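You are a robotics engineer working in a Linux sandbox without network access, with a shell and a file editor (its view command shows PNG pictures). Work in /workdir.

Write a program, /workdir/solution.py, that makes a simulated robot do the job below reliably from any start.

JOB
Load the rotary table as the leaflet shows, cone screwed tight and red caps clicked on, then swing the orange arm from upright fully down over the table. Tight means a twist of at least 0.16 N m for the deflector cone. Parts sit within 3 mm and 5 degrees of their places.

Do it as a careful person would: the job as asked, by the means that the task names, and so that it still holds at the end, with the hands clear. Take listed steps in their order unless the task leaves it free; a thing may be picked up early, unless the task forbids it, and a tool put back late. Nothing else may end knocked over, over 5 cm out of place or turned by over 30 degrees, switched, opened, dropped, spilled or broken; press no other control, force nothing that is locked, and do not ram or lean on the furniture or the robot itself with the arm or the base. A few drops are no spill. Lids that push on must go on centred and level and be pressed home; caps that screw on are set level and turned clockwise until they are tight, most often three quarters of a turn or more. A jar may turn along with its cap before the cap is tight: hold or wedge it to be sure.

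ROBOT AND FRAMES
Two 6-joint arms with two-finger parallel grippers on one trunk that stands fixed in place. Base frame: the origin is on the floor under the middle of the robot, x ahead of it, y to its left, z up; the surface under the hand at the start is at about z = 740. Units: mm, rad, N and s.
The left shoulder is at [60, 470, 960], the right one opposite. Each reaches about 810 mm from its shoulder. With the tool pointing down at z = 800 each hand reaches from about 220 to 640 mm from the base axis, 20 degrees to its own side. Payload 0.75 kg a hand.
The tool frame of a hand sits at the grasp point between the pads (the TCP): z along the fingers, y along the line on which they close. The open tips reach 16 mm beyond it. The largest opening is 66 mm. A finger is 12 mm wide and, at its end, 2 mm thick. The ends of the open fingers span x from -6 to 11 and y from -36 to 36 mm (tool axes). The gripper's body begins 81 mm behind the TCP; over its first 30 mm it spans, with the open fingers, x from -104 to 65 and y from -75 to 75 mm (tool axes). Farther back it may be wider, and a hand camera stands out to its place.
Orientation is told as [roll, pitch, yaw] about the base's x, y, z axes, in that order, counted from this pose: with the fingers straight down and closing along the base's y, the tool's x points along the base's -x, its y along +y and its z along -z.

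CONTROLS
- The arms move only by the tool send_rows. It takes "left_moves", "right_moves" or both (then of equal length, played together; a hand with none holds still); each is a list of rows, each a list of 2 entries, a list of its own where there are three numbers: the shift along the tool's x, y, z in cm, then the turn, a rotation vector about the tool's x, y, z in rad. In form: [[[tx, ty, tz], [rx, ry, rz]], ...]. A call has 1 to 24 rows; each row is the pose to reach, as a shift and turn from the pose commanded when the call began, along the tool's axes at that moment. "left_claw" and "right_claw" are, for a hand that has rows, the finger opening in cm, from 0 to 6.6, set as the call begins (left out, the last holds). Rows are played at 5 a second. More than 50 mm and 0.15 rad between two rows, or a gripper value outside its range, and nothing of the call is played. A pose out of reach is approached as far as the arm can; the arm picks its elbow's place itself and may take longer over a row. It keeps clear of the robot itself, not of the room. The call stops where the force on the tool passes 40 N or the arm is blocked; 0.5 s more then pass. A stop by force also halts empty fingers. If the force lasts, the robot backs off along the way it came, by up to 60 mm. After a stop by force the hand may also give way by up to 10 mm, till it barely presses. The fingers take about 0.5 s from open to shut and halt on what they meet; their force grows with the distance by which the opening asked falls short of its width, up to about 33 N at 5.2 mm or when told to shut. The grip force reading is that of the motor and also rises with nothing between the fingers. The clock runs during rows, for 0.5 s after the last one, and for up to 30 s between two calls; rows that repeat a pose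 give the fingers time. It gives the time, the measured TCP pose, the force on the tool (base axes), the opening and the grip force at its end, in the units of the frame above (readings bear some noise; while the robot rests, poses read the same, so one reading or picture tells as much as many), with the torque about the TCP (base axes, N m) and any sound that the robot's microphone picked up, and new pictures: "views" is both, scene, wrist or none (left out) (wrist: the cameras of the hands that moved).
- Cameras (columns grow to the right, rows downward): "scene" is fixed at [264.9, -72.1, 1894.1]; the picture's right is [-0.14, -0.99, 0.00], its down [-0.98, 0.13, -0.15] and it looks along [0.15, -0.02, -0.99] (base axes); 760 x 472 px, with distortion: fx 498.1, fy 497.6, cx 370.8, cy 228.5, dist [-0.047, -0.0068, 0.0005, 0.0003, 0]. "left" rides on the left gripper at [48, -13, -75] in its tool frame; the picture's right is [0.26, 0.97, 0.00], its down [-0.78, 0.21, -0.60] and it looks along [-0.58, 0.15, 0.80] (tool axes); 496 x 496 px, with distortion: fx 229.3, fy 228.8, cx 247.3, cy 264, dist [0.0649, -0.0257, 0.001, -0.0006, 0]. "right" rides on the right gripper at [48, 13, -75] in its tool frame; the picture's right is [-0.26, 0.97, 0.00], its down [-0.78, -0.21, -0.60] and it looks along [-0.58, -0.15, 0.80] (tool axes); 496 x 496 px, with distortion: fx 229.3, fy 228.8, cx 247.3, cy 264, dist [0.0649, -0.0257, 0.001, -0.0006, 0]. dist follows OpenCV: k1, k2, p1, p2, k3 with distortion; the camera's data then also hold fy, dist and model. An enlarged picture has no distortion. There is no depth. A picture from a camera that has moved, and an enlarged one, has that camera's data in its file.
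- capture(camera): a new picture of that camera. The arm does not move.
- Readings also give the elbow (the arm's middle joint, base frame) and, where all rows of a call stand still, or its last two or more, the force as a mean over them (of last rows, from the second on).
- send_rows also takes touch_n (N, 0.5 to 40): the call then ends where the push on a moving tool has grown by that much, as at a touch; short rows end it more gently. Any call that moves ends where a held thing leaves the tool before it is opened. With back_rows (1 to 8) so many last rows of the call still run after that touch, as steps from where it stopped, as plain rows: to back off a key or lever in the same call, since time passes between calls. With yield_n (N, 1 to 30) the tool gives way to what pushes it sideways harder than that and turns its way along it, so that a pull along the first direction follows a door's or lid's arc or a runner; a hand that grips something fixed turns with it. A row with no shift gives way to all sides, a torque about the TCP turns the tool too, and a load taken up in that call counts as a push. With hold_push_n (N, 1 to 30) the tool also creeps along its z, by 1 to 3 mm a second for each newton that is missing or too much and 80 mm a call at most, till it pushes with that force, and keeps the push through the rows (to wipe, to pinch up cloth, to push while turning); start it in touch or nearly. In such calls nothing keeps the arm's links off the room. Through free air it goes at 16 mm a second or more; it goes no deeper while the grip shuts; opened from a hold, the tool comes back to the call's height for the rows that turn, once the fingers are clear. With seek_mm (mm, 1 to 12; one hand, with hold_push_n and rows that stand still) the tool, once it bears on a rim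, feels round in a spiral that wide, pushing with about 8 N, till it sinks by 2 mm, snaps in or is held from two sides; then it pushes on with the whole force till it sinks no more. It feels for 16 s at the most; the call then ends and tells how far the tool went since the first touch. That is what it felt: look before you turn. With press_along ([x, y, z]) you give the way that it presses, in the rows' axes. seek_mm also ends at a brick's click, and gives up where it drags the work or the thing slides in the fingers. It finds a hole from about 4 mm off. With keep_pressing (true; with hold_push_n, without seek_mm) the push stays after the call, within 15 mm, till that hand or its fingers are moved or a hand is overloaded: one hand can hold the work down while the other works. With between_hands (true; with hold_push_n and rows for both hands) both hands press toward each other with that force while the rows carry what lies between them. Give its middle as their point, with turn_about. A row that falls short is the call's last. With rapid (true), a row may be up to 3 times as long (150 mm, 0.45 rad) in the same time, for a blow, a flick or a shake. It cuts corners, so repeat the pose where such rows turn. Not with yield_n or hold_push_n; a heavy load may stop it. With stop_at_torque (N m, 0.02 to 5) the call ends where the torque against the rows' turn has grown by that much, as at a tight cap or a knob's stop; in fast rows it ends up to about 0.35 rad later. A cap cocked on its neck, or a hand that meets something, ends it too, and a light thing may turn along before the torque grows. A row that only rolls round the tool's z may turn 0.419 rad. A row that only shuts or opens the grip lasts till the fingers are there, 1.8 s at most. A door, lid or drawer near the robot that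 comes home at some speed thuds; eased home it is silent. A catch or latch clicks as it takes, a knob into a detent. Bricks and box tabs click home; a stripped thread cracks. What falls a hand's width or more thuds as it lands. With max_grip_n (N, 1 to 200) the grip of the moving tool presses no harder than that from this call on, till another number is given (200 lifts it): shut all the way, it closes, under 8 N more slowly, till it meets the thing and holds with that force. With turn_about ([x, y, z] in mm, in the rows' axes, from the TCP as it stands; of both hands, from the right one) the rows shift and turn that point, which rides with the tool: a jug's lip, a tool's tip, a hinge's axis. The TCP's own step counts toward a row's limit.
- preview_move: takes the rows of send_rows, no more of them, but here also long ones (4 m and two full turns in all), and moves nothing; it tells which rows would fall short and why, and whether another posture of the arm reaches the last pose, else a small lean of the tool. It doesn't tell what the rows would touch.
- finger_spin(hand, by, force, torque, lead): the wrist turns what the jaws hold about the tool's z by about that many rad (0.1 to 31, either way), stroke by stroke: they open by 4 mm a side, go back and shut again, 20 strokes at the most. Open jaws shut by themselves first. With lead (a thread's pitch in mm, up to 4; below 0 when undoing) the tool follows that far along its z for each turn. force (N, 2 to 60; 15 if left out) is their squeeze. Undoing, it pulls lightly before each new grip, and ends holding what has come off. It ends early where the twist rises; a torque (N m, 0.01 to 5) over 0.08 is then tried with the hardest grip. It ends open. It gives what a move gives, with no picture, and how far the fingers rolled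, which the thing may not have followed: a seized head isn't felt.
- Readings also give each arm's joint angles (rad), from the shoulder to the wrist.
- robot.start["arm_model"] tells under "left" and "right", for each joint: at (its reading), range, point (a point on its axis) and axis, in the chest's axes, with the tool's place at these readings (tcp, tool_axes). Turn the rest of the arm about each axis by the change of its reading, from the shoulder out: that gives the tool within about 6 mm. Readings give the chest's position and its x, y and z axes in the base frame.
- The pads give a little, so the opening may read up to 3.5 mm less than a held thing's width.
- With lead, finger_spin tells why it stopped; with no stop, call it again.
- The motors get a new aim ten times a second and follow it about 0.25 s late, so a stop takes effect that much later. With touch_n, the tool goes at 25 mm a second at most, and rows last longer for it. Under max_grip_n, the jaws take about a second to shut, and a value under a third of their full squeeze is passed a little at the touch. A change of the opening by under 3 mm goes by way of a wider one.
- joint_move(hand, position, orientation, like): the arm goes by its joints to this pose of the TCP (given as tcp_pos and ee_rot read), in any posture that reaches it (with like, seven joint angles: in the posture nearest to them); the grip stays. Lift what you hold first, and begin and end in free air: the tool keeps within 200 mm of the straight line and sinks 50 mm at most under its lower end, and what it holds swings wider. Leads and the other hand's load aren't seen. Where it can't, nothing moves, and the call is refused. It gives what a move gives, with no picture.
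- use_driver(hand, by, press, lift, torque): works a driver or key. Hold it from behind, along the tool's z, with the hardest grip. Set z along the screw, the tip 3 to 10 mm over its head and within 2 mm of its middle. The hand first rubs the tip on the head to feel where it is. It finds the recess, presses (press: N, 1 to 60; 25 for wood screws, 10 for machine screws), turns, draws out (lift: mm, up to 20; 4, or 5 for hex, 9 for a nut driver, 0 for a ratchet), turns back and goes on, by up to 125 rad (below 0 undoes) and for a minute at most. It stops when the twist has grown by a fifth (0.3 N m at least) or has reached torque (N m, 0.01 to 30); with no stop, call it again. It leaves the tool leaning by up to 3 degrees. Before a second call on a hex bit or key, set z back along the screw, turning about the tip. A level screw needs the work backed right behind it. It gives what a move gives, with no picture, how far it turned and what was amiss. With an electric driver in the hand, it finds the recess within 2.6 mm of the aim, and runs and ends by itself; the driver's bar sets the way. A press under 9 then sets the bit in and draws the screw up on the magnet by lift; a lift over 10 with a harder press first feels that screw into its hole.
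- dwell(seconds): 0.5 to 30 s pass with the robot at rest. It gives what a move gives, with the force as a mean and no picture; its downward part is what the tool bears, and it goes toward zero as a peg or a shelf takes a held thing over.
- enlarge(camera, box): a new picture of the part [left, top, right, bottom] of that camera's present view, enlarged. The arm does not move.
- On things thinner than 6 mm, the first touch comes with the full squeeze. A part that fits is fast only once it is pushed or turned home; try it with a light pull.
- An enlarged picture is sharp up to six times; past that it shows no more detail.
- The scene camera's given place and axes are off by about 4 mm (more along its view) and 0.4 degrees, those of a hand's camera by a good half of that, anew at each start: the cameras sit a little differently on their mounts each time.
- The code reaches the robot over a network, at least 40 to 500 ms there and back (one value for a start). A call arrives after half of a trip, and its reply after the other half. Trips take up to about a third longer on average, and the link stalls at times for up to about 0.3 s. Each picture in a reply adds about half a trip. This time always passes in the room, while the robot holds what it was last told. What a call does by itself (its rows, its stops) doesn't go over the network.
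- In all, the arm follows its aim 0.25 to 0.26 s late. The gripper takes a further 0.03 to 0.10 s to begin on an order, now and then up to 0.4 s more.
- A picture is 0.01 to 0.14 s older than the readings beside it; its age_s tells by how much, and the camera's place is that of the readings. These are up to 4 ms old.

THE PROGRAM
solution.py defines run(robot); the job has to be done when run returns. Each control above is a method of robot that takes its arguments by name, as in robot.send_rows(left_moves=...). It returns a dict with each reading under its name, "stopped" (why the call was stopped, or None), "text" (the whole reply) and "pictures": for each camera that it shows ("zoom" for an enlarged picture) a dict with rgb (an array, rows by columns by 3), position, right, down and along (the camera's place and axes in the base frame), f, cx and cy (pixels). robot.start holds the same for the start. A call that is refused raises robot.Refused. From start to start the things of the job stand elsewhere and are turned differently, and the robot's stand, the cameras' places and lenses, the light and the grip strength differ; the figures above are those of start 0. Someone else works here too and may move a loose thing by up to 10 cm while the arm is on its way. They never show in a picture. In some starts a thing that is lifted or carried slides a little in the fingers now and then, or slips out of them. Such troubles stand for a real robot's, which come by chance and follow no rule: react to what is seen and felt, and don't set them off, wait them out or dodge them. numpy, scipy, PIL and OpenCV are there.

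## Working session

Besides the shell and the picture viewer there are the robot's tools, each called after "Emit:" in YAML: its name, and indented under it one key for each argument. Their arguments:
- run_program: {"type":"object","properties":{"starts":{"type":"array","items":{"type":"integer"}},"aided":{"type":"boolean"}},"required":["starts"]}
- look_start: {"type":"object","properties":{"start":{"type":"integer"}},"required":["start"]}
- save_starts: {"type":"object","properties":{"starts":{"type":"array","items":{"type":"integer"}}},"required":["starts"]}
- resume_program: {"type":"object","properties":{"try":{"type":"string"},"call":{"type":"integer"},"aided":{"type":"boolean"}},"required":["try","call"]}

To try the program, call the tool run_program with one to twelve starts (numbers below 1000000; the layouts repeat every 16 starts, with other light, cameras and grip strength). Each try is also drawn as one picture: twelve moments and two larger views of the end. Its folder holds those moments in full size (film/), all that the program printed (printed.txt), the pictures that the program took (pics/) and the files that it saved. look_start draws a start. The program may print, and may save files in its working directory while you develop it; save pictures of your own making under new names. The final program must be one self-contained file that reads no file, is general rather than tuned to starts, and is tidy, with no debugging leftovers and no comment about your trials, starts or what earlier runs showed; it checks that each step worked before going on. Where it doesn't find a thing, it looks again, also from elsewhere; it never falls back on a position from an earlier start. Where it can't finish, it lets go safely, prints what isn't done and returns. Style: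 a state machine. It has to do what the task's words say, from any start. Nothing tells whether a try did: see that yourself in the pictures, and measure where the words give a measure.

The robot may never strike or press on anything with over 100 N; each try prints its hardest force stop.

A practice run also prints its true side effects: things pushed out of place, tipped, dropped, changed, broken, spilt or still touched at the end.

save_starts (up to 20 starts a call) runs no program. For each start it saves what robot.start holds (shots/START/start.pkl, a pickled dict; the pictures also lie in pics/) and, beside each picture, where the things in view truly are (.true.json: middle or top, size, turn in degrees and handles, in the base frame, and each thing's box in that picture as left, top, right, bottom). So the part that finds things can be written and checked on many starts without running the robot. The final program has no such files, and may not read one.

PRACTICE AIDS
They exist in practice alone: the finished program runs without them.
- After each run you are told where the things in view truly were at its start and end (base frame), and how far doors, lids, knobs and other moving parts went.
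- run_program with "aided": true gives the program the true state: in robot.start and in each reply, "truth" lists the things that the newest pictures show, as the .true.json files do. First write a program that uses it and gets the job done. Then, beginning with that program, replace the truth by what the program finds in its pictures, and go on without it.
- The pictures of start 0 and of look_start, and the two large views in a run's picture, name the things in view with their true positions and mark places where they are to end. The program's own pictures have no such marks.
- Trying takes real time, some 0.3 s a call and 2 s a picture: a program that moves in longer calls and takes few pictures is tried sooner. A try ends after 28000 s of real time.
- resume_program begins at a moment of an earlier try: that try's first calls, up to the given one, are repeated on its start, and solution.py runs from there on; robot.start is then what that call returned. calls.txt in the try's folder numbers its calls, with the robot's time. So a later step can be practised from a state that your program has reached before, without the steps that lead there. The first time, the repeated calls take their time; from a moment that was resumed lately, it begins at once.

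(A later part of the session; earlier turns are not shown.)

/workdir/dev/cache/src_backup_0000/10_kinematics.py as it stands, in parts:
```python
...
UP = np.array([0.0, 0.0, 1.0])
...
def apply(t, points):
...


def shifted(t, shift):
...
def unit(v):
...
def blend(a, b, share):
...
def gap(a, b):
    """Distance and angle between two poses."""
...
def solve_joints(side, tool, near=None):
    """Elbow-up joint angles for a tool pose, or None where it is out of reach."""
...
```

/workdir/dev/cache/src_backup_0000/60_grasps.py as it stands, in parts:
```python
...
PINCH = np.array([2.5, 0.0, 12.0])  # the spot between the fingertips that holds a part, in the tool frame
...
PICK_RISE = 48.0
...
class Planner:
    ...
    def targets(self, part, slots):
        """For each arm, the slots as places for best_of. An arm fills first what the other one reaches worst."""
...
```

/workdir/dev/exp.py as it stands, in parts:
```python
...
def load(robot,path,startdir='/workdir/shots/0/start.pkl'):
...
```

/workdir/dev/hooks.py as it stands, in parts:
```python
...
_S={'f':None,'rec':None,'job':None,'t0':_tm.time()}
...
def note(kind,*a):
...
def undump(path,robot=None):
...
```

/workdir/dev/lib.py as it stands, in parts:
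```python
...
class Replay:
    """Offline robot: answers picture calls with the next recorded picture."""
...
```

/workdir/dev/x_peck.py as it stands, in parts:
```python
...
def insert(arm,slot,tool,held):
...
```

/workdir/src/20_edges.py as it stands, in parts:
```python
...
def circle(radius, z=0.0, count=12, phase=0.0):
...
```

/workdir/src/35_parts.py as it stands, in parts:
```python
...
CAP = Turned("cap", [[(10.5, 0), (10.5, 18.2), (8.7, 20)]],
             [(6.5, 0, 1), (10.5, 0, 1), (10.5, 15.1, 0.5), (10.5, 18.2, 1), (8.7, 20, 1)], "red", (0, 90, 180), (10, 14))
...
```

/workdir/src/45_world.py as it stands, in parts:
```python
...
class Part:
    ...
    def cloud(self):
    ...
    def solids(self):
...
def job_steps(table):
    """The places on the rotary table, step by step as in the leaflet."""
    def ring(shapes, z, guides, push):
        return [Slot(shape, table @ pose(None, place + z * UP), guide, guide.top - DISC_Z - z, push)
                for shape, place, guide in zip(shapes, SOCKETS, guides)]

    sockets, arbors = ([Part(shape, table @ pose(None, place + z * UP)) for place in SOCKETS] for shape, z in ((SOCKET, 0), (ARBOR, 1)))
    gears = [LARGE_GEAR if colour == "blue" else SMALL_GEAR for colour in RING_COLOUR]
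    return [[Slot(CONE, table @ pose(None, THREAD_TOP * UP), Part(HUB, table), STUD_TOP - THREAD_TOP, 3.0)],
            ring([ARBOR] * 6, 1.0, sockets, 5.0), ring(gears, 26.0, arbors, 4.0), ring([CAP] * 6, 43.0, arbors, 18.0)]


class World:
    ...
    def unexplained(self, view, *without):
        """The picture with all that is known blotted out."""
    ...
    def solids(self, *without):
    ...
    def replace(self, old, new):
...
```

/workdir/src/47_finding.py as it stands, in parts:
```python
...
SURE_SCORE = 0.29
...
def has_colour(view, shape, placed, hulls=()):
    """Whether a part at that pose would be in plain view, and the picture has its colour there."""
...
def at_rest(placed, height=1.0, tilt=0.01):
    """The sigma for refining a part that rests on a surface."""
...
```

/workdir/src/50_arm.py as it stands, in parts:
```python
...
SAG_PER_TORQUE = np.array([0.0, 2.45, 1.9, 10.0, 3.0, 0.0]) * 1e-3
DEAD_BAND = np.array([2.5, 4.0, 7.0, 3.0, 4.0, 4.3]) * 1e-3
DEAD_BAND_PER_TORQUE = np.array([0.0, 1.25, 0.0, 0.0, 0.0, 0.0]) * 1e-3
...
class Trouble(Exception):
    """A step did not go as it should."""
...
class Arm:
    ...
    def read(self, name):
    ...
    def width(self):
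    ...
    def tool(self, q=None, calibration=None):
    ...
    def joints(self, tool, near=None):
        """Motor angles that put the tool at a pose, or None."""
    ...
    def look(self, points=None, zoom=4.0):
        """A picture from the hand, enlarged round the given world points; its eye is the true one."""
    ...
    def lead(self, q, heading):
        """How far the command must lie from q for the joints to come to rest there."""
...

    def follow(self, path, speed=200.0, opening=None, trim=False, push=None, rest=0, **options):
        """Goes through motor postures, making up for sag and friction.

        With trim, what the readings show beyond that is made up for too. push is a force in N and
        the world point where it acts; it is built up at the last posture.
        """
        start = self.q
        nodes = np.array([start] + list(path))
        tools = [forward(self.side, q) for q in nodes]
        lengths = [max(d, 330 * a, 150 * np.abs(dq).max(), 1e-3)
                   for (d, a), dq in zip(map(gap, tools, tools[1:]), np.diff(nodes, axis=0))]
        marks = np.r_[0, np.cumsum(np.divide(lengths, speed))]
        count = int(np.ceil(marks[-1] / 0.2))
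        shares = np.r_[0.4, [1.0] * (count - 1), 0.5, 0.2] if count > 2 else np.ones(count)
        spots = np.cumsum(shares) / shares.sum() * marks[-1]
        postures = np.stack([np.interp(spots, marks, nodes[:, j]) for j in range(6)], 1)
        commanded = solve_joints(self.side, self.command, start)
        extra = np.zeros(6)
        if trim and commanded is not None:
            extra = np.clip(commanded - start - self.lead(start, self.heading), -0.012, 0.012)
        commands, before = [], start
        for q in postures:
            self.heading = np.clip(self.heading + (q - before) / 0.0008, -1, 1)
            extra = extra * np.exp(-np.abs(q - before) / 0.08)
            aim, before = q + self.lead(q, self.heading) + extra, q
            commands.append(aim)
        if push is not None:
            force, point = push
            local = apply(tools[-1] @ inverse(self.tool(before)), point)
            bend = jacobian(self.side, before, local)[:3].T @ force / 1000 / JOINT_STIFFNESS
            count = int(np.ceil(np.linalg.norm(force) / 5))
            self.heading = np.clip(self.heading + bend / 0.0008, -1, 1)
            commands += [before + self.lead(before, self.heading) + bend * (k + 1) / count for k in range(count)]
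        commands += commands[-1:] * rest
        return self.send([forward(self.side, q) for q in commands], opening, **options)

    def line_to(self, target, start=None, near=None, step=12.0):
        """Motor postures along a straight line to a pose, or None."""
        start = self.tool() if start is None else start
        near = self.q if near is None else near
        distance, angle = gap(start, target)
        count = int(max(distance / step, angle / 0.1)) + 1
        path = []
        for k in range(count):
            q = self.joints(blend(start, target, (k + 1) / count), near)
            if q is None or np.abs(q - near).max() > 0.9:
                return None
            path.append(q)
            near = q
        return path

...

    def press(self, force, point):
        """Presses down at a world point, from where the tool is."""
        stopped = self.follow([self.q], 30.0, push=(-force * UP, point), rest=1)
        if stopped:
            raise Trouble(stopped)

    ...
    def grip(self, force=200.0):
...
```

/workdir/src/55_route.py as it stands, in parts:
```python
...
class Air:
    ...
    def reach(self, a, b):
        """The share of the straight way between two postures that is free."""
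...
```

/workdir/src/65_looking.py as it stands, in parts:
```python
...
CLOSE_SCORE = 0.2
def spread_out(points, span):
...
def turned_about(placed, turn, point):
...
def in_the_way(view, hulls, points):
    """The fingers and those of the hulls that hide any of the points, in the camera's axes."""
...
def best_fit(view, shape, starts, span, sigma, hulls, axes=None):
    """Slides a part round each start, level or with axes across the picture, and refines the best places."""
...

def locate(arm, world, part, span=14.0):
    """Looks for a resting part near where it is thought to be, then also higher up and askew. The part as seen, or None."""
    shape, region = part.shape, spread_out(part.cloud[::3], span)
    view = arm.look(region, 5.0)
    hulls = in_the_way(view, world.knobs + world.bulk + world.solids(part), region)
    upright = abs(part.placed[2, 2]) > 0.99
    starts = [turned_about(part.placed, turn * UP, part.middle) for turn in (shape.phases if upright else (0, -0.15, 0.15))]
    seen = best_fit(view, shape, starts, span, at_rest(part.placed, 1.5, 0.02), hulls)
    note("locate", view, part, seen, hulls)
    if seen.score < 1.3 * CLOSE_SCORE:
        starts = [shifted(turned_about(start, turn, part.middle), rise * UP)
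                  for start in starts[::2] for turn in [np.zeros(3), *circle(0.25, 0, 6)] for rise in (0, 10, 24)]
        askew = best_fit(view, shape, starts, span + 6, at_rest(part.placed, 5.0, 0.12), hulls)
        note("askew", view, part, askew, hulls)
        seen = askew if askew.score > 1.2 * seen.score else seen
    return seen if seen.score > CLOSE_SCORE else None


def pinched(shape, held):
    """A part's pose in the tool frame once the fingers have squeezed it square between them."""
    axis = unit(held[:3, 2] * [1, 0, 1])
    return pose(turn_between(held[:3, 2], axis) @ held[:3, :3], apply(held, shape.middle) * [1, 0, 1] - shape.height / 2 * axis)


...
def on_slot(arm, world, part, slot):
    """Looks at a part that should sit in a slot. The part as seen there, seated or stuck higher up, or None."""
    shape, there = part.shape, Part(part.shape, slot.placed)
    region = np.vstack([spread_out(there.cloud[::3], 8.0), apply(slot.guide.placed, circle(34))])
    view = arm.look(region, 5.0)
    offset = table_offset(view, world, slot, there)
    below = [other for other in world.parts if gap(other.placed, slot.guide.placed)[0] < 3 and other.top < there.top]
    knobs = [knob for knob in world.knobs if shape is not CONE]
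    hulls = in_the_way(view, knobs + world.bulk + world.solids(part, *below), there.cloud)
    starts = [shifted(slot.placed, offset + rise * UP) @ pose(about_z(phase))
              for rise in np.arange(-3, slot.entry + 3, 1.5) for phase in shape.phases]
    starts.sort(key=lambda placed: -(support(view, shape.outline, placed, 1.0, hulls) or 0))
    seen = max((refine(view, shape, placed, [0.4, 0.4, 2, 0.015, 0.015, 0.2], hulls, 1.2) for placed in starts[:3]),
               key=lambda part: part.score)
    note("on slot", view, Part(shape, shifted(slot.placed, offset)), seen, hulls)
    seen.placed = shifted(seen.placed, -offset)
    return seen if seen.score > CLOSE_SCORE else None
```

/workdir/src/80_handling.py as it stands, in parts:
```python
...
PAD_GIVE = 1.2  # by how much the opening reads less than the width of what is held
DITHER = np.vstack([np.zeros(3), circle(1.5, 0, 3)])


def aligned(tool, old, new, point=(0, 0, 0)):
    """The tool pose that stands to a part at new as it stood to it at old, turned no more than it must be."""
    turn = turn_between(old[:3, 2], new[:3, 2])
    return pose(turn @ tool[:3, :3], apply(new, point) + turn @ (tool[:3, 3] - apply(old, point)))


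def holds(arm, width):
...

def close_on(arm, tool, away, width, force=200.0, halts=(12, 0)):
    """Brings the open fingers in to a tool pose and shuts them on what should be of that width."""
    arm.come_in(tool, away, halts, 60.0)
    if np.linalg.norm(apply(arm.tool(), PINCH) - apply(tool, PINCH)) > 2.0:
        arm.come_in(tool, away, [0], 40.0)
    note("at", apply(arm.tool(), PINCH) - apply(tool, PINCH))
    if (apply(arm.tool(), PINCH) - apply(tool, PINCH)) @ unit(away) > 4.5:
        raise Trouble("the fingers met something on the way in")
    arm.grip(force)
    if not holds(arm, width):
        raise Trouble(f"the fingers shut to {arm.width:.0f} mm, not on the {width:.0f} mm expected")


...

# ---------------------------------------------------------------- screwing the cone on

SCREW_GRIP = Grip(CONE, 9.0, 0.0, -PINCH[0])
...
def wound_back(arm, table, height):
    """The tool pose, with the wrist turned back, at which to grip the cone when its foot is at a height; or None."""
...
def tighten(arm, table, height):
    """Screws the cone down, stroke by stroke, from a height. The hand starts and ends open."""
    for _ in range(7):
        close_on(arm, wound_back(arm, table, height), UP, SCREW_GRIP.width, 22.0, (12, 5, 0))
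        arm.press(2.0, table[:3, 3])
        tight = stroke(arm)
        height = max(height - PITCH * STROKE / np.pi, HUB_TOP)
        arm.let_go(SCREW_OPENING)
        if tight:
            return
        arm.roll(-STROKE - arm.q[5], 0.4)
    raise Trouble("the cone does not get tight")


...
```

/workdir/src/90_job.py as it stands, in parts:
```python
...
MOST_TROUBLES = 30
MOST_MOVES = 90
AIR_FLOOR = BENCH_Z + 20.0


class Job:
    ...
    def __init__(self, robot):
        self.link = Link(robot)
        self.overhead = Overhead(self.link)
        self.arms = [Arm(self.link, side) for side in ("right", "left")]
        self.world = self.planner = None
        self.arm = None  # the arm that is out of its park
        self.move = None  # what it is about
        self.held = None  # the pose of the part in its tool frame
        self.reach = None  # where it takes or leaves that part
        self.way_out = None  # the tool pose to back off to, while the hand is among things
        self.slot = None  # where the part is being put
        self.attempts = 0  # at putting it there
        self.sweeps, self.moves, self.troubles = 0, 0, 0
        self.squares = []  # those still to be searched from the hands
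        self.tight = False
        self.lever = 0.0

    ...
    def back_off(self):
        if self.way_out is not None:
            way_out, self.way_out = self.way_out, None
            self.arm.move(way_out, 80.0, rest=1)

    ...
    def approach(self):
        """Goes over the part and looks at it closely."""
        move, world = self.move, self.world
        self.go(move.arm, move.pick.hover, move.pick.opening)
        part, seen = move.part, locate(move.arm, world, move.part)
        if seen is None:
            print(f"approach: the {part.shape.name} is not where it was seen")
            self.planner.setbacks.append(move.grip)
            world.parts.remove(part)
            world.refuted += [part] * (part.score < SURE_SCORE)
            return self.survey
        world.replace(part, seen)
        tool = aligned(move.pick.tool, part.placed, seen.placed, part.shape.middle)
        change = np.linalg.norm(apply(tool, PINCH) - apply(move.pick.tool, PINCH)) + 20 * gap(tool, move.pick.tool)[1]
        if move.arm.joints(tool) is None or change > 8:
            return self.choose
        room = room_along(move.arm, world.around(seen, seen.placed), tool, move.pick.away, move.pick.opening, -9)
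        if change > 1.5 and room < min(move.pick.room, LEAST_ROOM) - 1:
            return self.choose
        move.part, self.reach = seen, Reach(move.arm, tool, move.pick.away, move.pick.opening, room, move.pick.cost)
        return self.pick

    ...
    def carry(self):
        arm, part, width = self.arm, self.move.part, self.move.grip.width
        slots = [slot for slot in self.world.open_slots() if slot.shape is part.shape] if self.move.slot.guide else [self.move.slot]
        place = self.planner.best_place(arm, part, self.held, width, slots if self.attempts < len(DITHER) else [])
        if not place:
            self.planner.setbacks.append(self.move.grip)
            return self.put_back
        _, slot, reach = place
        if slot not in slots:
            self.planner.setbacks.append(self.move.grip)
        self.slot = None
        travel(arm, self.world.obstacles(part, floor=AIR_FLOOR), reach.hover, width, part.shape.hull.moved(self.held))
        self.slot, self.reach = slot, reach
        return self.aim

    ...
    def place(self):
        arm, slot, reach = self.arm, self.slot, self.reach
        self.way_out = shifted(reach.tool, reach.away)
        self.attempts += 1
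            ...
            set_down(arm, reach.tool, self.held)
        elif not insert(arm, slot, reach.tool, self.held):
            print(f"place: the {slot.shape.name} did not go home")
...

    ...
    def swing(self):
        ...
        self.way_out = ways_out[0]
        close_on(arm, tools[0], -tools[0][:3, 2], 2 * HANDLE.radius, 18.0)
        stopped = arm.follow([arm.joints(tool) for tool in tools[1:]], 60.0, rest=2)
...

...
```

View /tmp/s.png

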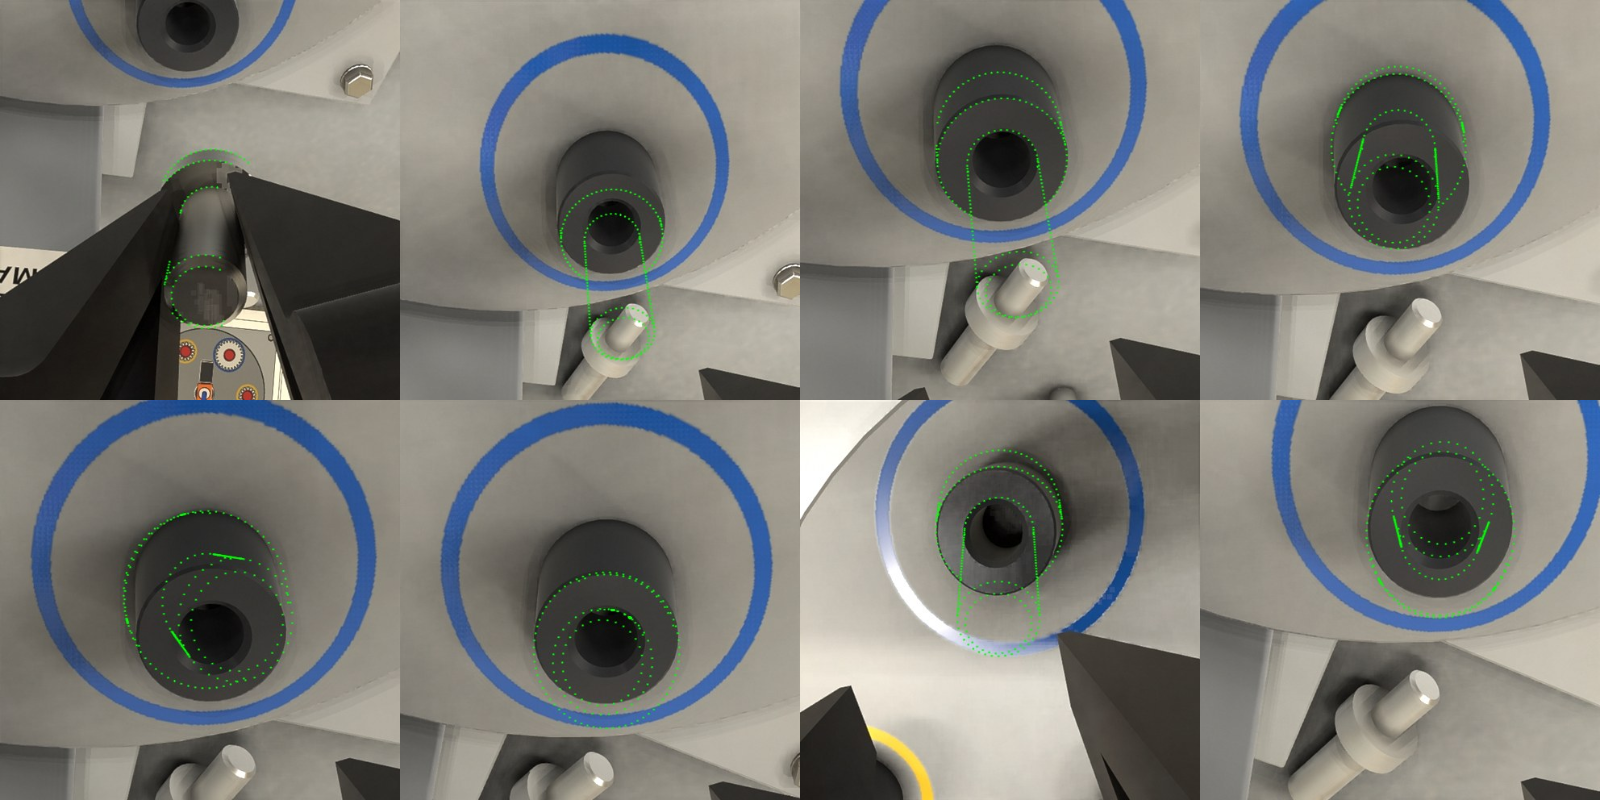

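```bash
cd /workdir; sed -n 1,96p src/47_finding.py | sed -n '76,96p'; sed -n 1,135p src/20_edges.py
```

```text
def has_colour(view, shape, placed, hulls=()):
    """Whether a part at that pose would be in plain view, and the picture has its colour there."""
    to_eye = inverse(view.eye)
    points = apply(to_eye @ placed, shape.middle + 0.8 * (shape.cloud - shape.middle))
    seen = view.inside(view.pixels(points)) & (points[:, 2] > 10)
    for hull in hulls:
        seen &= ~hull.hides(np.zeros(3), points)
    if seen.mean() < 0.3:
        return False
    pixels = view.pixels(points[seen])[None]
    red, blue = (np.median(sample(view.layer(name), pixels)) for name in ("red", "blue"))
    if shape.colour == "red" or red > 12 or blue > 12:
        return shape.colour == "red" and red > 20
    middle = apply(to_eye @ placed, shape.middle)
    around = view.pixels(middle + circle(max(shape.radius, shape.height / 2) * 1.6, 0, 24))[None]
    light = np.percentile(sample(view.rgb, around).max(-1), 65)
    own = sample(view.rgb, pixels).max(-1)
    return np.median(own) < 0.7 * light if shape.colour == "dark" else np.percentile(own, 80) > 0.55 * light

# ---------------------------------------------------------------- pictures and edge fitting


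class View:
    """A picture with its lens; eye is the camera's pose as the robot reports it."""

    def __init__(self, picture):
        self.rgb = np.asarray(picture["rgb"]).astype(np.float32)
        self.size = np.array(self.rgb.shape[1::-1])
        self.focal = np.array([picture["f"], picture.get("fy", picture["f"])], float)
        self.centre = np.array([picture["cx"], picture["cy"]], float)
        self.dist = np.array(picture.get("dist", np.zeros(5)), float)
        axes = np.array([picture["right"], picture["down"], picture["along"]], float).T
        self.eye = pose(rot(rotvec(axes)), picture["position"])
        self.layers = {}
        self.fingers = []  # hulls, in the camera's axes, of the fingers that are in the picture
        self.free = np.ones(self.rgb.shape[:2], np.float32)  # 0 where known things account for the picture

    def pixels(self, points):
        """Pixels of points given in the camera's axes."""
        xy = points[..., :2] / np.maximum(points[..., 2:], 1.0)
        if self.dist.any():
            k1, k2, p1, p2, k3 = self.dist
            x, y = xy[..., 0], xy[..., 1]
            r2 = np.minimum(x * x + y * y, 2.8)
            gain = 1 + r2 * (k1 + r2 * (k2 + r2 * k3))
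            xy = np.stack([x * gain + 2 * p1 * x * y + p2 * (r2 + 2 * x * x),
                           y * gain + p1 * (r2 + 2 * y * y) + 2 * p2 * x * y], -1)
        return xy * self.focal + self.centre

    def rays(self, pixels):
        """Directions, in the camera's axes, of the given pixels."""
        pixels = np.atleast_2d(np.asarray(pixels, float))
        rays = np.c_[(pixels - self.centre) / self.focal, np.ones(len(pixels))]
        for _ in range(8 if self.dist.any() else 0):
            rays[:, :2] += (pixels - self.pixels(rays)) / self.focal
        return rays

    def inside(self, pixels, margin=0):
        return ((pixels >= margin) & (pixels <= self.size - 1 - margin)).all(-1)

    def layer(self, name):
        """The picture as one of the quantities in which edges are sought."""
        if name not in self.layers:
            if name == "tone":
                image = 40 * np.log(self.rgb + 25)
            else:
                red, green, blue = np.moveaxis(self.rgb, 2, 0)
                image = {"blue": blue - red, "yellow": (red + green) / 2 - blue,
                         "red": red - (green + blue) / 2}[name]
                image = 60 * image / (self.rgb.max(2) + 25)
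            self.layers[name] = cv2.GaussianBlur(image, (0, 0), 0.6)
        return self.layers[name]

    def slants(self, shrink):
        """The direction of the edge at each pixel of the shrunk picture, as cosine and sine of twice its angle."""
        if shrink not in self.layers:
            image = cv2.resize(self.layer("tone"), None, fx=1 / shrink, fy=1 / shrink, interpolation=cv2.INTER_AREA)
            x, y = (cv2.Sobel(image, cv2.CV_32F, *order) / 8 for order in ((1, 0), (0, 1)))
            xx, yy, xy = (x * x).mean(2), (y * y).mean(2), (x * y).mean(2)
            shading = sum(g * cv2.GaussianBlur(g, (0, 0), 1.5) for g in (x, y)).mean(2)
            sharp = np.clip(3 - 3 * shading / (xx + yy + 1e-6), 0, 1)
            total = xx + yy + 0.3 + 3 * np.median(xx + yy) + 0.12 * cv2.dilate(xx + yy, np.ones((3, 3)))
            self.layers[shrink] = cv2.GaussianBlur(np.dstack([xx - yy, 2 * xy]) * (sharp / total)[..., None], (0, 0), 0.6)
        return self.layers[shrink]

    def free_slants(self, shrink):
        if ("free", shrink) not in self.layers:
            slants = self.slants(shrink)
            free = cv2.resize(self.free, slants.shape[1::-1], interpolation=cv2.INTER_AREA)
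            self.layers["free", shrink] = slants * free[..., None]
        return self.layers["free", shrink]

    def blotted(self, bodies, strokes=()):
        """A copy in which these convex bodies and strokes of world points count as accounted for."""
        view = copy(self)
        view.free = self.free.copy()
        view.layers = {name: layer for name, layer in self.layers.items() if not isinstance(name, tuple)}
        for points, solid in [(points, True) for points in bodies] + [(points, False) for points in strokes]:
            points = apply(inverse(self.eye), points)
            points = points[points[:, 2] > 0.55 * np.linalg.norm(points, axis=1)]
            if len(points) < 2:
                continue
            pixels = np.round(self.pixels(points)).astype(np.int32)
            width = int(np.clip(2.5 * self.focal[0] / points[:, 2].mean(), 2, 40))
            if solid:
                pixels = cv2.convexHull(pixels)
                cv2.fillConvexPoly(view.free, pixels, 0)
            cv2.polylines(view.free, [pixels], len(pixels) > 2, 0, width)
        return view


def sample(image, pixels):
    pixels = pixels.astype(np.float32)
    return cv2.remap(image, pixels[..., 0], pixels[..., 1], cv2.INTER_LINEAR,
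                     borderMode=cv2.BORDER_REPLICATE)


class Hull:
    """A convex body, kept as its corners and its faces' planes."""

    def __init__(self, corners, planes=None):
        self.corners = np.asarray(corners, float)
        if planes is None:
            planes = np.unique(ConvexHull(self.corners).equations.round(5), axis=0)
        self.planes = planes

    def moved(self, t):
        return Hull(apply(t, self.corners), self.planes @ inverse(t))

    def distance(self, points):
        return (points @ self.planes[:, :3].T + self.planes[:, 3]).max(-1)

    def hides(self, eye, points, margin=0.0):
        """Which of the points lie behind or in the body, seen from the eye."""
        start = self.planes[:, :3] @ eye + self.planes[:, 3] - margin
        slope = (points - eye) @ self.planes[:, :3].T
        cut = -start / np.where(np.abs(slope) < 1e-9, 1e-9, slope)
        enter = np.where(slope < 0, cut, 0).max(1)
        return enter < np.where(slope < 0, 1, cut).min(1, initial=1)


def box(x, y, z):
    return Hull([(a, b, c) for a in x for b in y for c in z])


def circle(radius, z=0.0, count=12, phase=0.0):
    angle = phase + np.arange(count) * 2 * np.pi / count
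    return np.c_[radius * np.cos(angle), radius * np.sin(angle), np.full(count, z)]


def drum(radius, low, high):
    return Hull(np.vstack([circle(radius * 1.02, low), circle(radius * 1.02, high)]))
```

```bash
cd /workdir; cat src/30_things.py src/40_room.py; sed -n 1,12p src/47_finding.py
```

```text
# ---------------------------------------------------------------- the things that stay where they are

BENCH_Z = 740.0


def box_cloud(x, y, z, step=7.0):
    """Points on the sides and top of a box."""
    ticks = [np.linspace(a, b, int(np.ceil((b - a) / step)) + 1) for a, b in (x, y, z)]
    grid = np.stack(np.meshgrid(*ticks), -1).reshape(-1, 3)
    return grid[np.isin(grid[:, 0], x) | np.isin(grid[:, 1], y) | (grid[:, 2] == z[1])]


def drum_cloud(radius, low, high, step=4.0):
    count = max(8, int(2 * np.pi * radius / step))
    wall = [circle(radius, z, count) for z in np.linspace(low, high, int(np.ceil((high - low) / 8)) + 1)]
    lid = [circle(r, high, max(1, int(2 * np.pi * r / 12))) for r in np.arange(0, radius - 4, 12.0)]
    return np.vstack(wall + lid)


def frame(corners, step, **look):
    corners = np.asarray(corners, float)
    return Edges.join([line(a, b, step, unit((a + b) / 2 - corners.mean(0)), **look)
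                       for a, b in zip(corners, np.roll(corners, -1, 0))])


def rectangle(x, y, z, step, **look):
    return frame([(x, y, z), (-x, y, z), (-x, -y, z), (x, -y, z)], step, **look)


# The rotary table's frame sits on top of the disc, in the middle, with x towards the orange arm's post.
DISC_Z = BENCH_Z + 48.0
DISC_RADIUS = 110.0
SOCKETS = circle(78.0, 0.0, 6, np.pi / 6)
RING_COLOUR = ["blue", "yellow"] * 3
RING_RADII = {"blue": (26.1, 29.15), "yellow": (16.5, 20.1)}
SOCKET_TOP = 18.0
HUB_TOP = 12.0
THREAD_TOP = 15.2
STUD_TOP = 22.0
HINGE = np.array([140.0, 0.0, 120.0])
RINGS = Edges.join([rim(radius, 0.0, 3.0, sense=sense, layer=colour).moved(pose(None, place))
                    for place, colour in zip(SOCKETS, RING_COLOUR)
                    for radius, sense in zip(RING_RADII[colour], (1, -1))])
PLATE, PLATE_TOP = (114.5, 124.5), -36.0
BOLTS = np.array([(x, y, PLATE_TOP) for x in (-104, 104) for y in (-114, 114)])
TABLE_KNOBS = ([drum(12.0, 0.0, SOCKET_TOP).moved(pose(None, place)) for place in SOCKETS] + [drum(14.0, 0.0, HUB_TOP)]
               + [drum(6.5, 0.0, 7.0).moved(pose(None, place)) for place in BOLTS])
TABLE_BULK = [Hull(np.vstack([circle(DISC_RADIUS, z, 32) for z in (-20, -1.5)])), box((121, 162), (-23, 23), (-40, 138)),
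              box((128, 152), (-12, 12), (138, 317))]
TABLE_STROKES = ([rectangle(*PLATE, z, 4.0).points for z in (-48, PLATE_TOP)]
                 + [rectangle(27, 40, z, 4.0).points + [141, 0, 0] for z in (-48, PLATE_TOP)]
                 + [circle(DISC_RADIUS, 0, 150)]
                 + [circle(radius, 0, 60) + place for place, colour in zip(SOCKETS, RING_COLOUR) for radius in RING_RADII[colour]])
TABLE_CLOUD = np.vstack([rectangle(PLATE[0] - k, PLATE[1] - k, PLATE_TOP, 3.0 + k / 2).points for k in (0, 6)]
                        + [drum_cloud(DISC_RADIUS, -22, 0, 5.0), box_cloud((114, 168), (-40, 40), (PLATE_TOP, PLATE_TOP), 4.0),
                           box_cloud((121.5, 160.5), (-22, 22), (PLATE_TOP, 139), 5.0), box_cloud((132, 148), (-30, 30), (112, 128)),
                           drum_cloud(14, 6, HUB_TOP), drum_cloud(4, 16, STUD_TOP)]
                        + [drum_cloud(12, 10, SOCKET_TOP) + place for place in SOCKETS]
                        + [drum_cloud(6.5, 7, 7) + place for place in BOLTS])
# The orange arm, the lever for short, with its nozzle and hose; its frame sits on the hinge with z up the bar.
BAR_CLOUD = np.vstack([box_cloud((-12, 12), (-12, 12), (0, 157)), box_cloud((-44, -12), (-8, 8), (132, 148)),
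                       box_cloud((12, 42), (-4, 4), (40, 148), 10.0)])
LEVER_CLOUD = np.vstack([BAR_CLOUD, drum_cloud(11, 157, 197)])


class Fixture:
    """A tray, rack or stand. half is half its length and width, floor the height at which parts lie on it."""

    def __init__(self, name, edges, cloud, half, floor, knobs=(), bulk=()):
        self.name, self.edges, self.cloud, self.half, self.floor = name, edges, cloud, half, floor
        self.knobs, self.bulk = knobs, bulk
        self.strokes = [] if bulk else [rectangle(half[0] - k, half[1] - k, z, 4.0).points for k, z in ((0, 0), (1.5, 9))]

    def outline(self, eye):
        return self.edges


def tray(name, x, y):
    edges = Edges.join([rectangle(x - inset, y - inset, 10, 5.0, sense=sense) for inset, sense in ((0.2, -1), (2.8, 1))])
    return Fixture(name, edges, np.vstack([rectangle(x - k, y - k, 11, 2.5).points for k in (0, 3)]), (x, y), 4.0)


def rack():
    places = [pose(None, [x, y, 0]) for x in (-26, 26) for y in (-52, 0, 52)]
    edges = Edges.join([rectangle(54, 80, 8, 5.0)] + [rim(9, 26, 5.0).moved(t) for t in places])
    cloud = np.vstack([rectangle(54, 80, 8, 3.0).points] + [apply(t, drum_cloud(9, 16, 26)) for t in places])
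    return Fixture("rack", edges, cloud, (54, 80), 8.0, [drum(9, 8, 26).moved(t) for t in places])


def leaflet():
    corners = np.array([(0, 210, 1), (140, 210, 270), (140, -210, 270), (0, -210, 1)], float)
    cloud = np.vstack([line(a, a * [1, -1, 1], 8.0).points for a in np.linspace(corners[0], corners[1], 26)])
    return Fixture("leaflet", frame(corners, 6.0), cloud, (0, 0), 0.0,
                   bulk=[Hull(np.vstack([corners, [(200, 210, 0), (200, -210, 0)]]))])


FIXTURES = [leaflet(), tray("blue tray", 85, 130), rack(), tray("steel tray", 65, 105)]
# ---------------------------------------------------------------- the hand's body


def finger_hull(*sections):
    return Hull([(x, y, z) for z, xs, ys in sections for x in xs for y in ys])


# One finger, with y counted outward from where its pad is.
FINGER = [finger_hull((16.8, (-3, 8.5), (0, 2.5)), (-10, (-11, 15), (1, 14.5)), (-52, (-28, 29), (4, 27))),
          finger_hull((-52, (-28, 29), (4, 27)), (-62, (-26, 27), (4, 31)), (-77, (-22, 22), (4, 31)))]
# The rail, the motor, the wrist, and the unused camera on its bracket.
BODY = [Hull([(x, s * y, z) for s in (1, -1) for x, y, z in (
            (-21, 76, -76), (21, 76, -76), (-31, 15, -76), (-21, 76, -99), (21, 76, -99), (-40, 12, -99), (33, 18, -99))]),
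        box((-42, 17), (-24, 24), (-142, -99)), drum(37, -235, -142),
        Hull([(x, y, z) for y in (-24, 24) for x, z in ((-103, -95), (-115, -121), (-74, -139), (-36, -139), (-60, -110))])]
BODY_MARGIN = 2.0  # the hand's body keeps this much more distance than its fingers
FOREARM_RADIUS = 42.0
# What each hand must keep out of: the robot's platform, its own arm's foot and the other arm where it is parked.
ROBOT = {side: [box((-250, 180), (-602, 602), (600, 835)), drum(85, 835, 1020).moved(pose(None, SHOULDER[side] * [1, 1, 0])),
                box((-250, 170), (-100 * s, -602 * s), (835, 1500))] for side, s in (("left", 1), ("right", -1))}


def nominal_mount(side):
    """The pose of a hand's camera in its tool frame."""
    s = 1 if side == "left" else -1
    axes = np.array([[0.2557 * s, 0.9668, 0], [-0.776, 0.205 * s, -0.5965], [-0.5765, 0.1526 * s, 0.8027]])
    return pose(rot(rotvec(axes.T)), [47.7, -12.7 * s, -74.6])


HAND = {side: BODY + [box((-9.5, 9.5), (-9.5, 9.5), (-19, 0)).moved(nominal_mount(side))] for side in SHOULDER}
HAND_CORNERS = {side: np.vstack([hull.corners for hull in hulls]) for side, hulls in HAND.items()}


def finger_hulls(opening):
    """Both fingers' hulls in the tool frame."""
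    sides = [pose(np.diag([1.0, s, 1.0]), [0, s * opening / 2, 0]) for s in (1, -1)]
    return [hull.moved(t) for t in sides for hull in FINGER]


class Obstacles:
    """Points on the things that a hand must keep clear of; the robot counts too, and all below the floor."""

    def __init__(self, clouds, floor):
        self.points = np.vstack(clouds)
        self.tree = cKDTree(self.points)
        self.floor = floor

    def near(self, centre, radius):
        offsets = self.points - centre
        return self.points[np.einsum("ij,ij->i", offsets, offsets) < radius ** 2]

    def clearance(self, side, tool, opening, load=None):
        """The hand's distance from the nearest obstacle, up to 40 mm. The fingertips may go
        down to the floor; load is the hull of a carried thing, in the tool frame."""
        corners = apply(tool, HAND_CORNERS[side])
        tips = FINGER[0].corners + [0, opening / 2, 0]
        lowest = apply(tool, np.vstack([tips, tips * [1, -1, 1]] + ([load.corners] if load else [])))[:, 2].min()
        room = min(40.0, corners[:, 2].min() - self.floor - BODY_MARGIN, 5 + 4 * (lowest - self.floor),
                   *(hull.distance(corners).min() - 10 for hull in ROBOT[side]))
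        points = apply(inverse(tool), self.near(apply(tool, [0, 0, -90]), 180)) if room > -5 else []
        if len(points):
            front, back = points[points[:, 2] > -100], points[points[:, 2] < -30]
            folded = np.c_[front[:, 0], np.abs(front[:, 1]) - opening / 2, front[:, 2]]
            room = min([room] + [hull.distance(folded).min(initial=40) for hull in FINGER]
                       + [hull.distance(back).min(initial=43) - BODY_MARGIN for hull in HAND[side]]
                       + ([load.distance(front).min(initial=40)] if load else []))
        return room

    def arm_clearance(self, side, q):
        _, joints, _ = chain(side, q)
        spine = np.linspace(joints[2], joints[3], 12)
        return min(self.tree.query(spine, distance_upper_bound=120)[0].min(), 120) - FOREARM_RADIUS
# ---------------------------------------------------------------- finding things in pictures

LEAST_SCORE = 0.17
SURE_SCORE = 0.29


def seek_rings(view, eyes, centre, span, turns):
    """Rough pose of the rotary table in the camera's axes, from its painted rings.

    It lies within span of centre, and the camera's pose is about one of eyes.
    """
    ticks = np.arange(-span - 116, span + 116.1, 2.0)
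```

```bash
cd /workdir; cat dev/diag2.py | head -40; cat dev/plan.py; python3 - <<'E'
import sys; sys.path.insert(0,'/workdir/dev'); import rec
R=rec.load('/workdir/runs/019_start2'); 
for e in R[66:70]: print(e[0],e[1],list(e[3].keys())[:40]); 
print(R[68][3]['text'][-700:])
print(R[9][3]['text'][-300:])
E
```

```text
from plan import *
cases={1:[(209,-12)],2:[(192,93)],9:[(150,64),(200,70)],10:[(181,121)],13:[(126,153)],14:[(188,87),(205,-25)],15:[(38,355)]}
def comp(ob,side,tool,opening):
    corners=apply(tool,HAND_CORNERS[side]); P=apply(inverse(tool),ob.near(apply(tool,[0,0,-90]),220))
    folded=np.c_[P[:,0],np.abs(P[:,1])-opening/2,P[:,2]]
    return np.array([corners[:,2].min()-ob.floor]+[h.distance(folded).min() for h in FINGER]+[h.distance(P).min() for h in HAND[side]])
rng=np.random.default_rng(0)
for s,L in cases.items():
    w,arms=mkworld(s)
    for xy in L:
        p=min(w.parts,key=lambda p:np.linalg.norm(p.middle[:2]-w.table[:2,3]-xy)); w2=copy(w); w2.parts=[p]; ob=w2.around(p,p.placed)
        print(s,p.shape.name,p.middle)
        for a in arms:
          for rmax in (0,.45):
            def ev(x):
                sp,lean,roll,h=x; g=Grip(p.shape,h,lean); tool=p.shape.squared(p.placed)@pose(about_z(sp))@inverse(g.held)@pose(None,PINCH)@pose(rot([roll,0,0]))@pose(None,-PINCH)
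                q=a.joints(tool)
                if q is None or tool[2,2]>-.1: return -99,x,None,None,None
                op=min(g.width+7,66); return min(ob.clearance(a.side,tool,op),ob.arm_clearance(a.side,q)),x,q,tool,op
            lo=np.array([-4,-1.5 if p.tilt<.5 else -2.6,-rmax,p.shape.pinches[0]]); hi=np.array([4,1.5 if p.tilt<.5 else 2.6,rmax,p.shape.pinches[1]+1])
            R=sorted([ev(x) for x in rng.uniform(lo,hi,(2500,4))],key=lambda r:-r[0])[:5]
            if R[0][2] is None: continue
            for sc in (.1,.05,.03,.01):
                R=[max([r]+[ev(np.clip(r[1]+rng.normal(0,sc,4)*[1,1,1,15],lo,hi)) for _ in range(50)],key=lambda r:r[0]) for r in R]
            r=max(R,key=lambda r:r[0]); print('   ',a.side,'room %.1f'%r[0],r[1],'q',r[2],'arm %.0f'%ob.arm_clearance(a.side,r[2]),comp(ob,a.side,r[3],r[4]).round())
from det import *
S={s.name:s for s in NEEDED}
class FL: pass
def mkworld(s):
    table,eye=pickle.load(open(glob.glob(f'/workdir/runs/01[23]_start{s}')[0]+'/bench.pkl','rb')); w=fixtures(s,table,None,None)
    w.parts=[Part(S[n],T,sc) for n,T,sc in pickle.load(open(f'/workdir/dev/cache/parts{s}.pkl','rb'))]
    if s==14: w.parts.append(Part(SMALL_GEAR,table@pose(None,[205,-25,-48]),.5))
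    w.mark_border(); link=FL(); link.readings=pickle.load(open('/workdir/shots/0/start.pkl','rb'))
    arms=[Arm(link,x) for x in ('right','left')]; arms[0].sightings=[1]
    return w,arms
def desc(g): return 'l%.2f'%np.arctan2(*(-g.held[[0,2],2]*[1,1])) 
if __name__=='__main__':
  for s in map(int,sys.argv[1:]):
    w,arms=mkworld(s); P=Planner(w,arms); out=[]; t0=time.time(); worst=0; at={a.side:PARK[a.side] for a in arms}
    for n in range(40):
        if not w.open_slots(): break
        t=time.time(); m=P.next_move(); worst=max(worst,time.time()-t)
        if m is None: out.append('STUCK %s'%[(p.shape.name,p.middle-w.table[:3,3]) for p in w.loose() if p.shape in [x.shape for x in w.open_slots()]]); break
        a=m.arm; a.sightings=[1]; direct=m.slot in w.open_slots(); fl=''
        for b in arms:
            if b is not a and at[b.side] is not PARK[b.side]:
                if plan_route(b,w.obstacles(floor=760),PARK[b.side],40,start=at[b.side]) is None: fl+='!park'
                at[b.side]=PARK[b.side]
        if plan_route(a,w.obstacles(floor=760),m.pick.hover,m.pick.opening,start=at[a.side]) is None: fl+='!to'
        pl=P.best_place(a,m.part,m.grip.held,m.grip.width,[m.slot])[2]
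        if plan_route(a,w.obstacles(m.part,floor=760),pl.hover,m.grip.width,m.part.shape.hull.moved(m.grip.held),start=m.pick.hover) is None: fl+='!carry'
        at[a.side]=pl.hover
        out.append('%s%s%s:%.1f%s%s'%(a.side[0].upper() if a.side=='left' else '',m.part.shape.name[:2],'' if direct else '~%s'%(m.slot.placed[:2,3]-w.table[:2,3]).round(),m.cost,(desc(m.grip) if m.cost>4 else '')+('' if m.grip in GRIPS[m.part.shape] else 'T%.1f'%m.pick.room),fl))
        w.parts.remove(m.part); w.parts.append(Part(m.part.shape,m.slot.placed)); w.parts[-1].slot=m.slot if direct else None
    print(s,w.table[:2,3].round(),'t %.0f worst %.1f'%(time.time()-t0,worst),' '.join(out),flush=True)
66 send_rows ['stopped', 'text', 'time', 'left_tcp_pos', 'left_ee_rot', 'left_force', 'left_wrist_torque', 'left_gripper_width', 'left_grip_force', 'left_joint angles', 'left_elbow', 'right_tcp_pos', 'right_ee_rot', 'right_force', 'right_wrist_torque', 'right_gripper_width', 'right_grip_force', 'right_joint angles', 'right_elbow', "right joints allow a turn about the tool's z of", 'chest position', 'chest axes', 'pictures']
67 send_rows ['stopped', 'text', 'time', 'left_tcp_pos', 'left_ee_rot', 'left_force', 'left_wrist_torque', 'left_gripper_width', 'left_grip_force', 'left_joint angles', 'left_elbow', 'right_tcp_pos', 'right_ee_rot', 'right_force', 'right_wrist_torque', 'right_gripper_width', 'right_grip_force', 'right_joint angles', 'right_elbow', "right joints allow a turn about the tool's z of", 'chest position', 'chest axes', 'pictures']
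68 send_rows ['stopped', 'text', 'time', 'left_tcp_pos', 'left_ee_rot', 'left_force', 'left_mean force', 'left_wrist_torque', 'left_gripper_width', 'left_grip_force', 'left_joint angles', 'left_elbow', 'right_tcp_pos', 'right_ee_rot', 'right_force', 'right_mean force', 'right_wrist_torque', 'right_gripper_width', 'right_grip_force', 'right_joint angles', 'right_elbow', "right joints allow a turn about the tool's z of", 'the right tool went since the first touch', 'chest position', 'chest axes', 'stopped in row 2 (right hand)', 'pictures']
69 send_rows ['stopped', 'text', 'time', 'left_tcp_pos', 'left_ee_rot', 'left_force', 'left_wrist_torque', 'left_gripper_width', 'left_grip_force', 'left_joint angles', 'left_elbow', 'right_tcp_pos', 'right_ee_rot', 'right_force', 'right_wrist_torque', 'right_gripper_width', 'right_grip_force', 'right_joint angles', 'right_elbow', "right joints allow a turn about the tool's z of", 'chest position', 'chest axes', 'pictures']
7, 1261.4]
right_tcp_pos: [517.3, -246.5, 832.7]
right_ee_rot: [-0.023, -0.482, 1.881]
right_force: [2.5, 0.1, 1.5]
right_mean force: [0.14, -0.34, 6.23]
right_wrist_torque: [-0.05, 0.09, 0.04]
right_gripper_width: 10.7
right_grip_force: 33.0
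right_joint angles: [0.272, 0.688, 0.0, 1.384, 0.538, 1.126, -1.855]
right_elbow: [289.8, -406.3, 1153.0]
right joints allow a turn about the tool's z of: [4.887, -1.222]
the right tool went since the first touch: [-0.1, 11.4, -15.4]
chest position: [0.0, 0.1, 960.2]
chest axes: [[1.0, 0.0, 0.0], [0.0, 1.0, 0.0], [0.0, 0.0, 1.0]]
stopped in row 2 (right hand): it sank and bears again, or is held from two sides; the commanded pose is now the measured one
2.01 times; it has an f, cx and cy of its own
```

```bash
cd /workdir; cp -r src dev/cache/src_backup_0030; python3 - <<'E'
import re
def sub(f,a,b,n=1):
    s=open(f).read(); assert s.count(a)>=1,(f,a); open(f,'w').write(s.replace(a,b) if n==0 else s.replace(a,b,n))
def between(f,a,b,new):
    s=open(f).read(); i=s.index(a); j=s.index(b,i) if b else len(s); open(f,'w').write(s[:i]+new+s[j:])
A='src/50_arm.py'
sub(A,"DEAD_BAND = np.array([2.5, 4.0, 7.0, 3.0, 4.0, 4.3])","DEAD_BAND = np.array([3.2, 4.0, 7.0, 3.0, 4.0, 4.3])")
between(A,"    def follow(self, path","        start = self.q\n",'''    def follow(self, path, speed=200.0, opening=None, push=None, rest=0, **options):
        """Goes through motor postures, making up for sag and friction.

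        push is a force in N and the world point where it acts; it is built up at the last posture.
        """
''')
between(A,"        commanded = solve_joints(self.side, self.command, start)","        if push is not None:",'''        commands, before = [], start
        for q in postures:
            self.heading, before = np.clip(self.heading + (q - before) / 0.0008, -1, 1), q
            commands.append(q + self.lead(q, self.heading))
''')
between(A,"    def line_to(self","    def press(",'''    def line_through(self, targets):
        """Motor postures along straight lines through poses."""
        path, start = [self.q], self.tool()
        for target in targets:
            distance, angle = gap(start, target)
            for share in np.linspace(0, 1, int(max(distance / 12, angle / 0.1)) + 2)[1:]:
                q = self.joints(blend(start, target, share), path[-1])
                if q is None or np.abs(q - path[-1]).max() > 0.9:
                    raise Trouble("a pose is out of reach")
                path.append(q)
            start = target
        return path[1:]

    def move(self, *targets, speed=80.0, **options):
        stopped = self.follow(self.line_through(targets), speed, **options)
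        if stopped:
            raise Trouble(stopped)

    def come_to(self, *targets, point, slack, speed=60.0):
        """Moves, and then mends the last pose while a point of the tool is off by more than slack along x, y and z."""
        self.move(*targets, speed=speed, rest=1)
        for _ in range(2):
            error = apply(self.tool(), point) - apply(targets[-1], point)
            if np.linalg.norm(error / slack) > 1:
                self.move(shifted(targets[-1], -0.4 * np.clip(error, -3, 3)), speed=speed, rest=1)

''')
H='src/80_handling.py'
between(H,"DITHER =","\n\n\ndef aligned","AIMS = np.array([(x, y, 0) for x, y in product(np.arange(-3.5, 3.6, 0.5), repeat=2)])")
between(H,"def close_on(","# ---------------------------------------------------------------- screwing",'''def close_on(arm, tool, away, width, force=200.0, slack=1.8):
    """Brings the open fingers in to a tool pose and shuts them on what should be of that width."""
    arm.come_to(shifted(tool, away), shifted(tool, 0.5 * away), point=PINCH, slack=np.array([slack, slack, 6.0]))
    arm.come_to(tool, point=PINCH, slack=slack, speed=45.0)
    note("at", apply(arm.tool(), PINCH) - apply(tool, PINCH))
    if (apply(arm.tool(), PINCH) - apply(tool, PINCH)) @ unit(away) > 4.5:
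        raise Trouble("the fingers met something on the way in")
    arm.grip(force)
    if not holds(arm, width):
        raise Trouble(f"the fingers shut to {arm.width:.0f} mm, not on the {width:.0f} mm expected")


def best_aim(misses):
    """Where, from the middle of a slot as it was seen, the way in is most likely to be found after these misses."""
    def chance(spots):
        return np.exp(-(np.linalg.norm(AIMS[:, None] - np.reshape(spots, (-1, 3)), axis=-1) / 1.9) ** 4)

    belief = np.exp(-(AIMS ** 2).sum(1) / 3) * np.prod(1 - 0.7 * chance(misses), axis=1)
    return AIMS[np.argmax(chance(AIMS) @ belief)]


def insert(arm, slot, tool, held, misses):
    """Touches down lightly with a held part until it finds the way into its slot, and presses it home. True if it got there."""
    def off():
        note("off", (arm.tool() @ held)[:3, 3] - foot, arm.read("force"), arm.width)
        return (arm.tool() @ held)[:3, 3] - foot

    foot, arm.link.heard = (tool @ held)[:3, 3], ""
    for _ in range(3):
        mouth = shifted(tool, best_aim(misses) + slot.entry * UP)
        arm.come_to(shifted(mouth, 10 * UP), shifted(mouth, 3.5 * UP), point=held[:3, 3], slack=np.array([1.3, 1.3, 9.0]))
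        note("halt", (arm.tool() @ held)[:3, 3] - foot, best_aim(misses))
        arm.move(shifted(mouth, -5 * UP), speed=22.0, push=(-1.5 * UP, foot), rest=1)
        there = off()
        if there[2] < slot.entry - 3:
            break
        misses.append(there * [1, 1, 0])
    if there[2] >= slot.entry - 3 or np.linalg.norm(there[:2]) > 5:
        return False
    arm.move(shifted(tool, 0.7 * there * [1, 1, 0]), speed=40.0)
    for force in slot.push + np.array([0, 4, 8, 14]):
        arm.press(force, foot)
        if off()[2] < 1.5 and (slot.shape is not CAP or "snap" in arm.link.heard):
            return True
    return False


def set_down(arm, tool, held):
    arm.move(shifted(tool, 8 * UP), speed=60.0)
    arm.move(shifted(tool, -1.5 * UP), speed=25.0, push=(-1.5 * UP, (tool @ held)[:3, 3]), rest=1)


''')
sub(H,"close_on(arm, wound_back(arm, table, height), UP, SCREW_GRIP.width, 22.0, (12, 5, 0))","close_on(arm, wound_back(arm, table, height), rise * UP, SCREW_GRIP.width, 22.0, 1.2)")
sub(H,"    for _ in range(7):\n        close_on","    for rise in [PICK_RISE] + [6.0] * 6:\n        close_on")
sub(H,"1.5 * unit(away)","",0) if False else None
sub('src/45_world.py',"43.0, arbors, 18.0)","43.0, arbors, 14.0)")
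J='src/90_job.py'
sub(J,"self.arm.move(way_out, 80.0, rest=1)","self.arm.move(way_out, rest=1)")
sub(J,"world.refuted += [part] * (part.score < SURE_SCORE)","world.refuted += [part] if part.score < SURE_SCORE else []")
sub(J,"len(DITHER)","MOST_ATTEMPTS",0)
sub(J,"MOST_MOVES = 90\n","MOST_MOVES = 90\nMOST_ATTEMPTS = 4\n")
sub(J,"shifted(slot.placed, offset + DITHER[self.attempts % MOST_ATTEMPTS]))","shifted(slot.placed, offset))")
sub(J,"insert(arm, slot, reach.tool, self.held)","insert(arm, slot, reach.tool, self.held, self.misses)")
sub(J,"        self.attempts = 0  # at putting it there\n","        self.attempts, self.misses = 0, []  # at putting it there, and where it touched down in vain\n")
sub(J,"self.slot, self.reach = slot, reach\n        return self.aim","self.slot, self.reach, self.misses = slot, reach, []\n        return self.aim")
sub(J,"close_on(arm, tools[0], -tools[0][:3, 2], 2","close_on(arm, tools[0], -60 * tools[0][:3, 2], 2")
L='src/65_looking.py'
between(L,"def locate(","def pinched(",'''def locate(arm, world, part, span=14.0):
    """Looks for a resting part near where it is thought to be, then also higher up and askew. The part as seen, or None."""
    shape, region = part.shape, spread_out(part.cloud[::3], span)
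    view = arm.look(region, 5.0)
    view = view if shape.colour == "red" else world.unexplained(view, part)
    hulls = in_the_way(view, world.knobs + world.bulk + world.solids(part), region)
    upright = abs(part.placed[2, 2]) > 0.99
    starts = [turned_about(part.placed, turn * UP, part.middle) for turn in (shape.phases if upright else (0, -0.15, 0.15))]
    seen = best_fit(view, shape, starts, span, at_rest(part.placed, 1.5, 0.02), hulls)
    note("locate", view, part, seen, hulls)
    if seen.score < 1.3 * CLOSE_SCORE:
        starts = [shifted(turned_about(start, turn, part.middle), rise * UP)
                  for start in starts[::2] for turn in [np.zeros(3), *circle(0.25, 0, 6)] for rise in (0, 10, 24)]
        askew = best_fit(view, shape, starts, span + 6, at_rest(part.placed, 5.0, 0.12), hulls)
        note("askew", view, part, askew, hulls)
        seen = askew if askew.score > 1.2 * seen.score else seen
    note("colour", has_colour(view, shape, seen.placed, hulls))
    return seen if seen.score > CLOSE_SCORE else None


''')
E
cat > dev/relook.py <<'E'
"""re-runs locate offline on the approach snapshots of runs"""
from lib import *
import os
for d in sys.argv[1:]:
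    R=rec.load(d)
    for f in sorted(glob.glob(d+'/snap/*_approach.pkl')):
        n=int(os.path.basename(f)[:4]); k=next((e[0] for e in R[n+1:] if e[1] in ('enlarge','capture')),None)
        if k is None: continue
        job,_=undump(f,Replay(d,k-1)); _lib._S['job']=job; job.link.readings=[e[3] for e in R[:k] if 'time' in e[3]][-1]
        print(k,end=' '); seen=locate(job.move.arm,job.world,job.move.part)
E
export OMP_NUM_THREADS=1 OPENBLAS_NUM_THREADS=1; cd dev; python3 relook.py ../runs/017_start2 ../runs/019_start2 | cut -c1-140 | paste -sd' ' | sed 's/colour \(True\|False\) /colour \1\n/g' | sed 's/moved//g; s/  */ /g' | cut -c1-230; grep locate ../runs/017_start2/log.txt | awk '{for(i=1;i<=NF;i++) if($i=="score") printf "%s ",$(i+1)}'
```

```text
0.35 0.40 0.45 0.38 0.47 0.44 0.38 0.43 0.42 0.47 0.41 0.37 0.50 0.56 0.55 0.60 0.54 0.54 0.60 0.59 0.57 0.55 0.59 0.57 0.55 Traceback (most recent call last):
  File "/workdir/dev/relook.py", line 9, in <module>
    job,_=undump(f,Replay(d,k-1)); _lib._S['job']=job; job.link.readings=[e[3] for e in R[:k] if 'time' in e[3]][-1]
                                   ^^^^
NameError: name '_lib' is not defined
```

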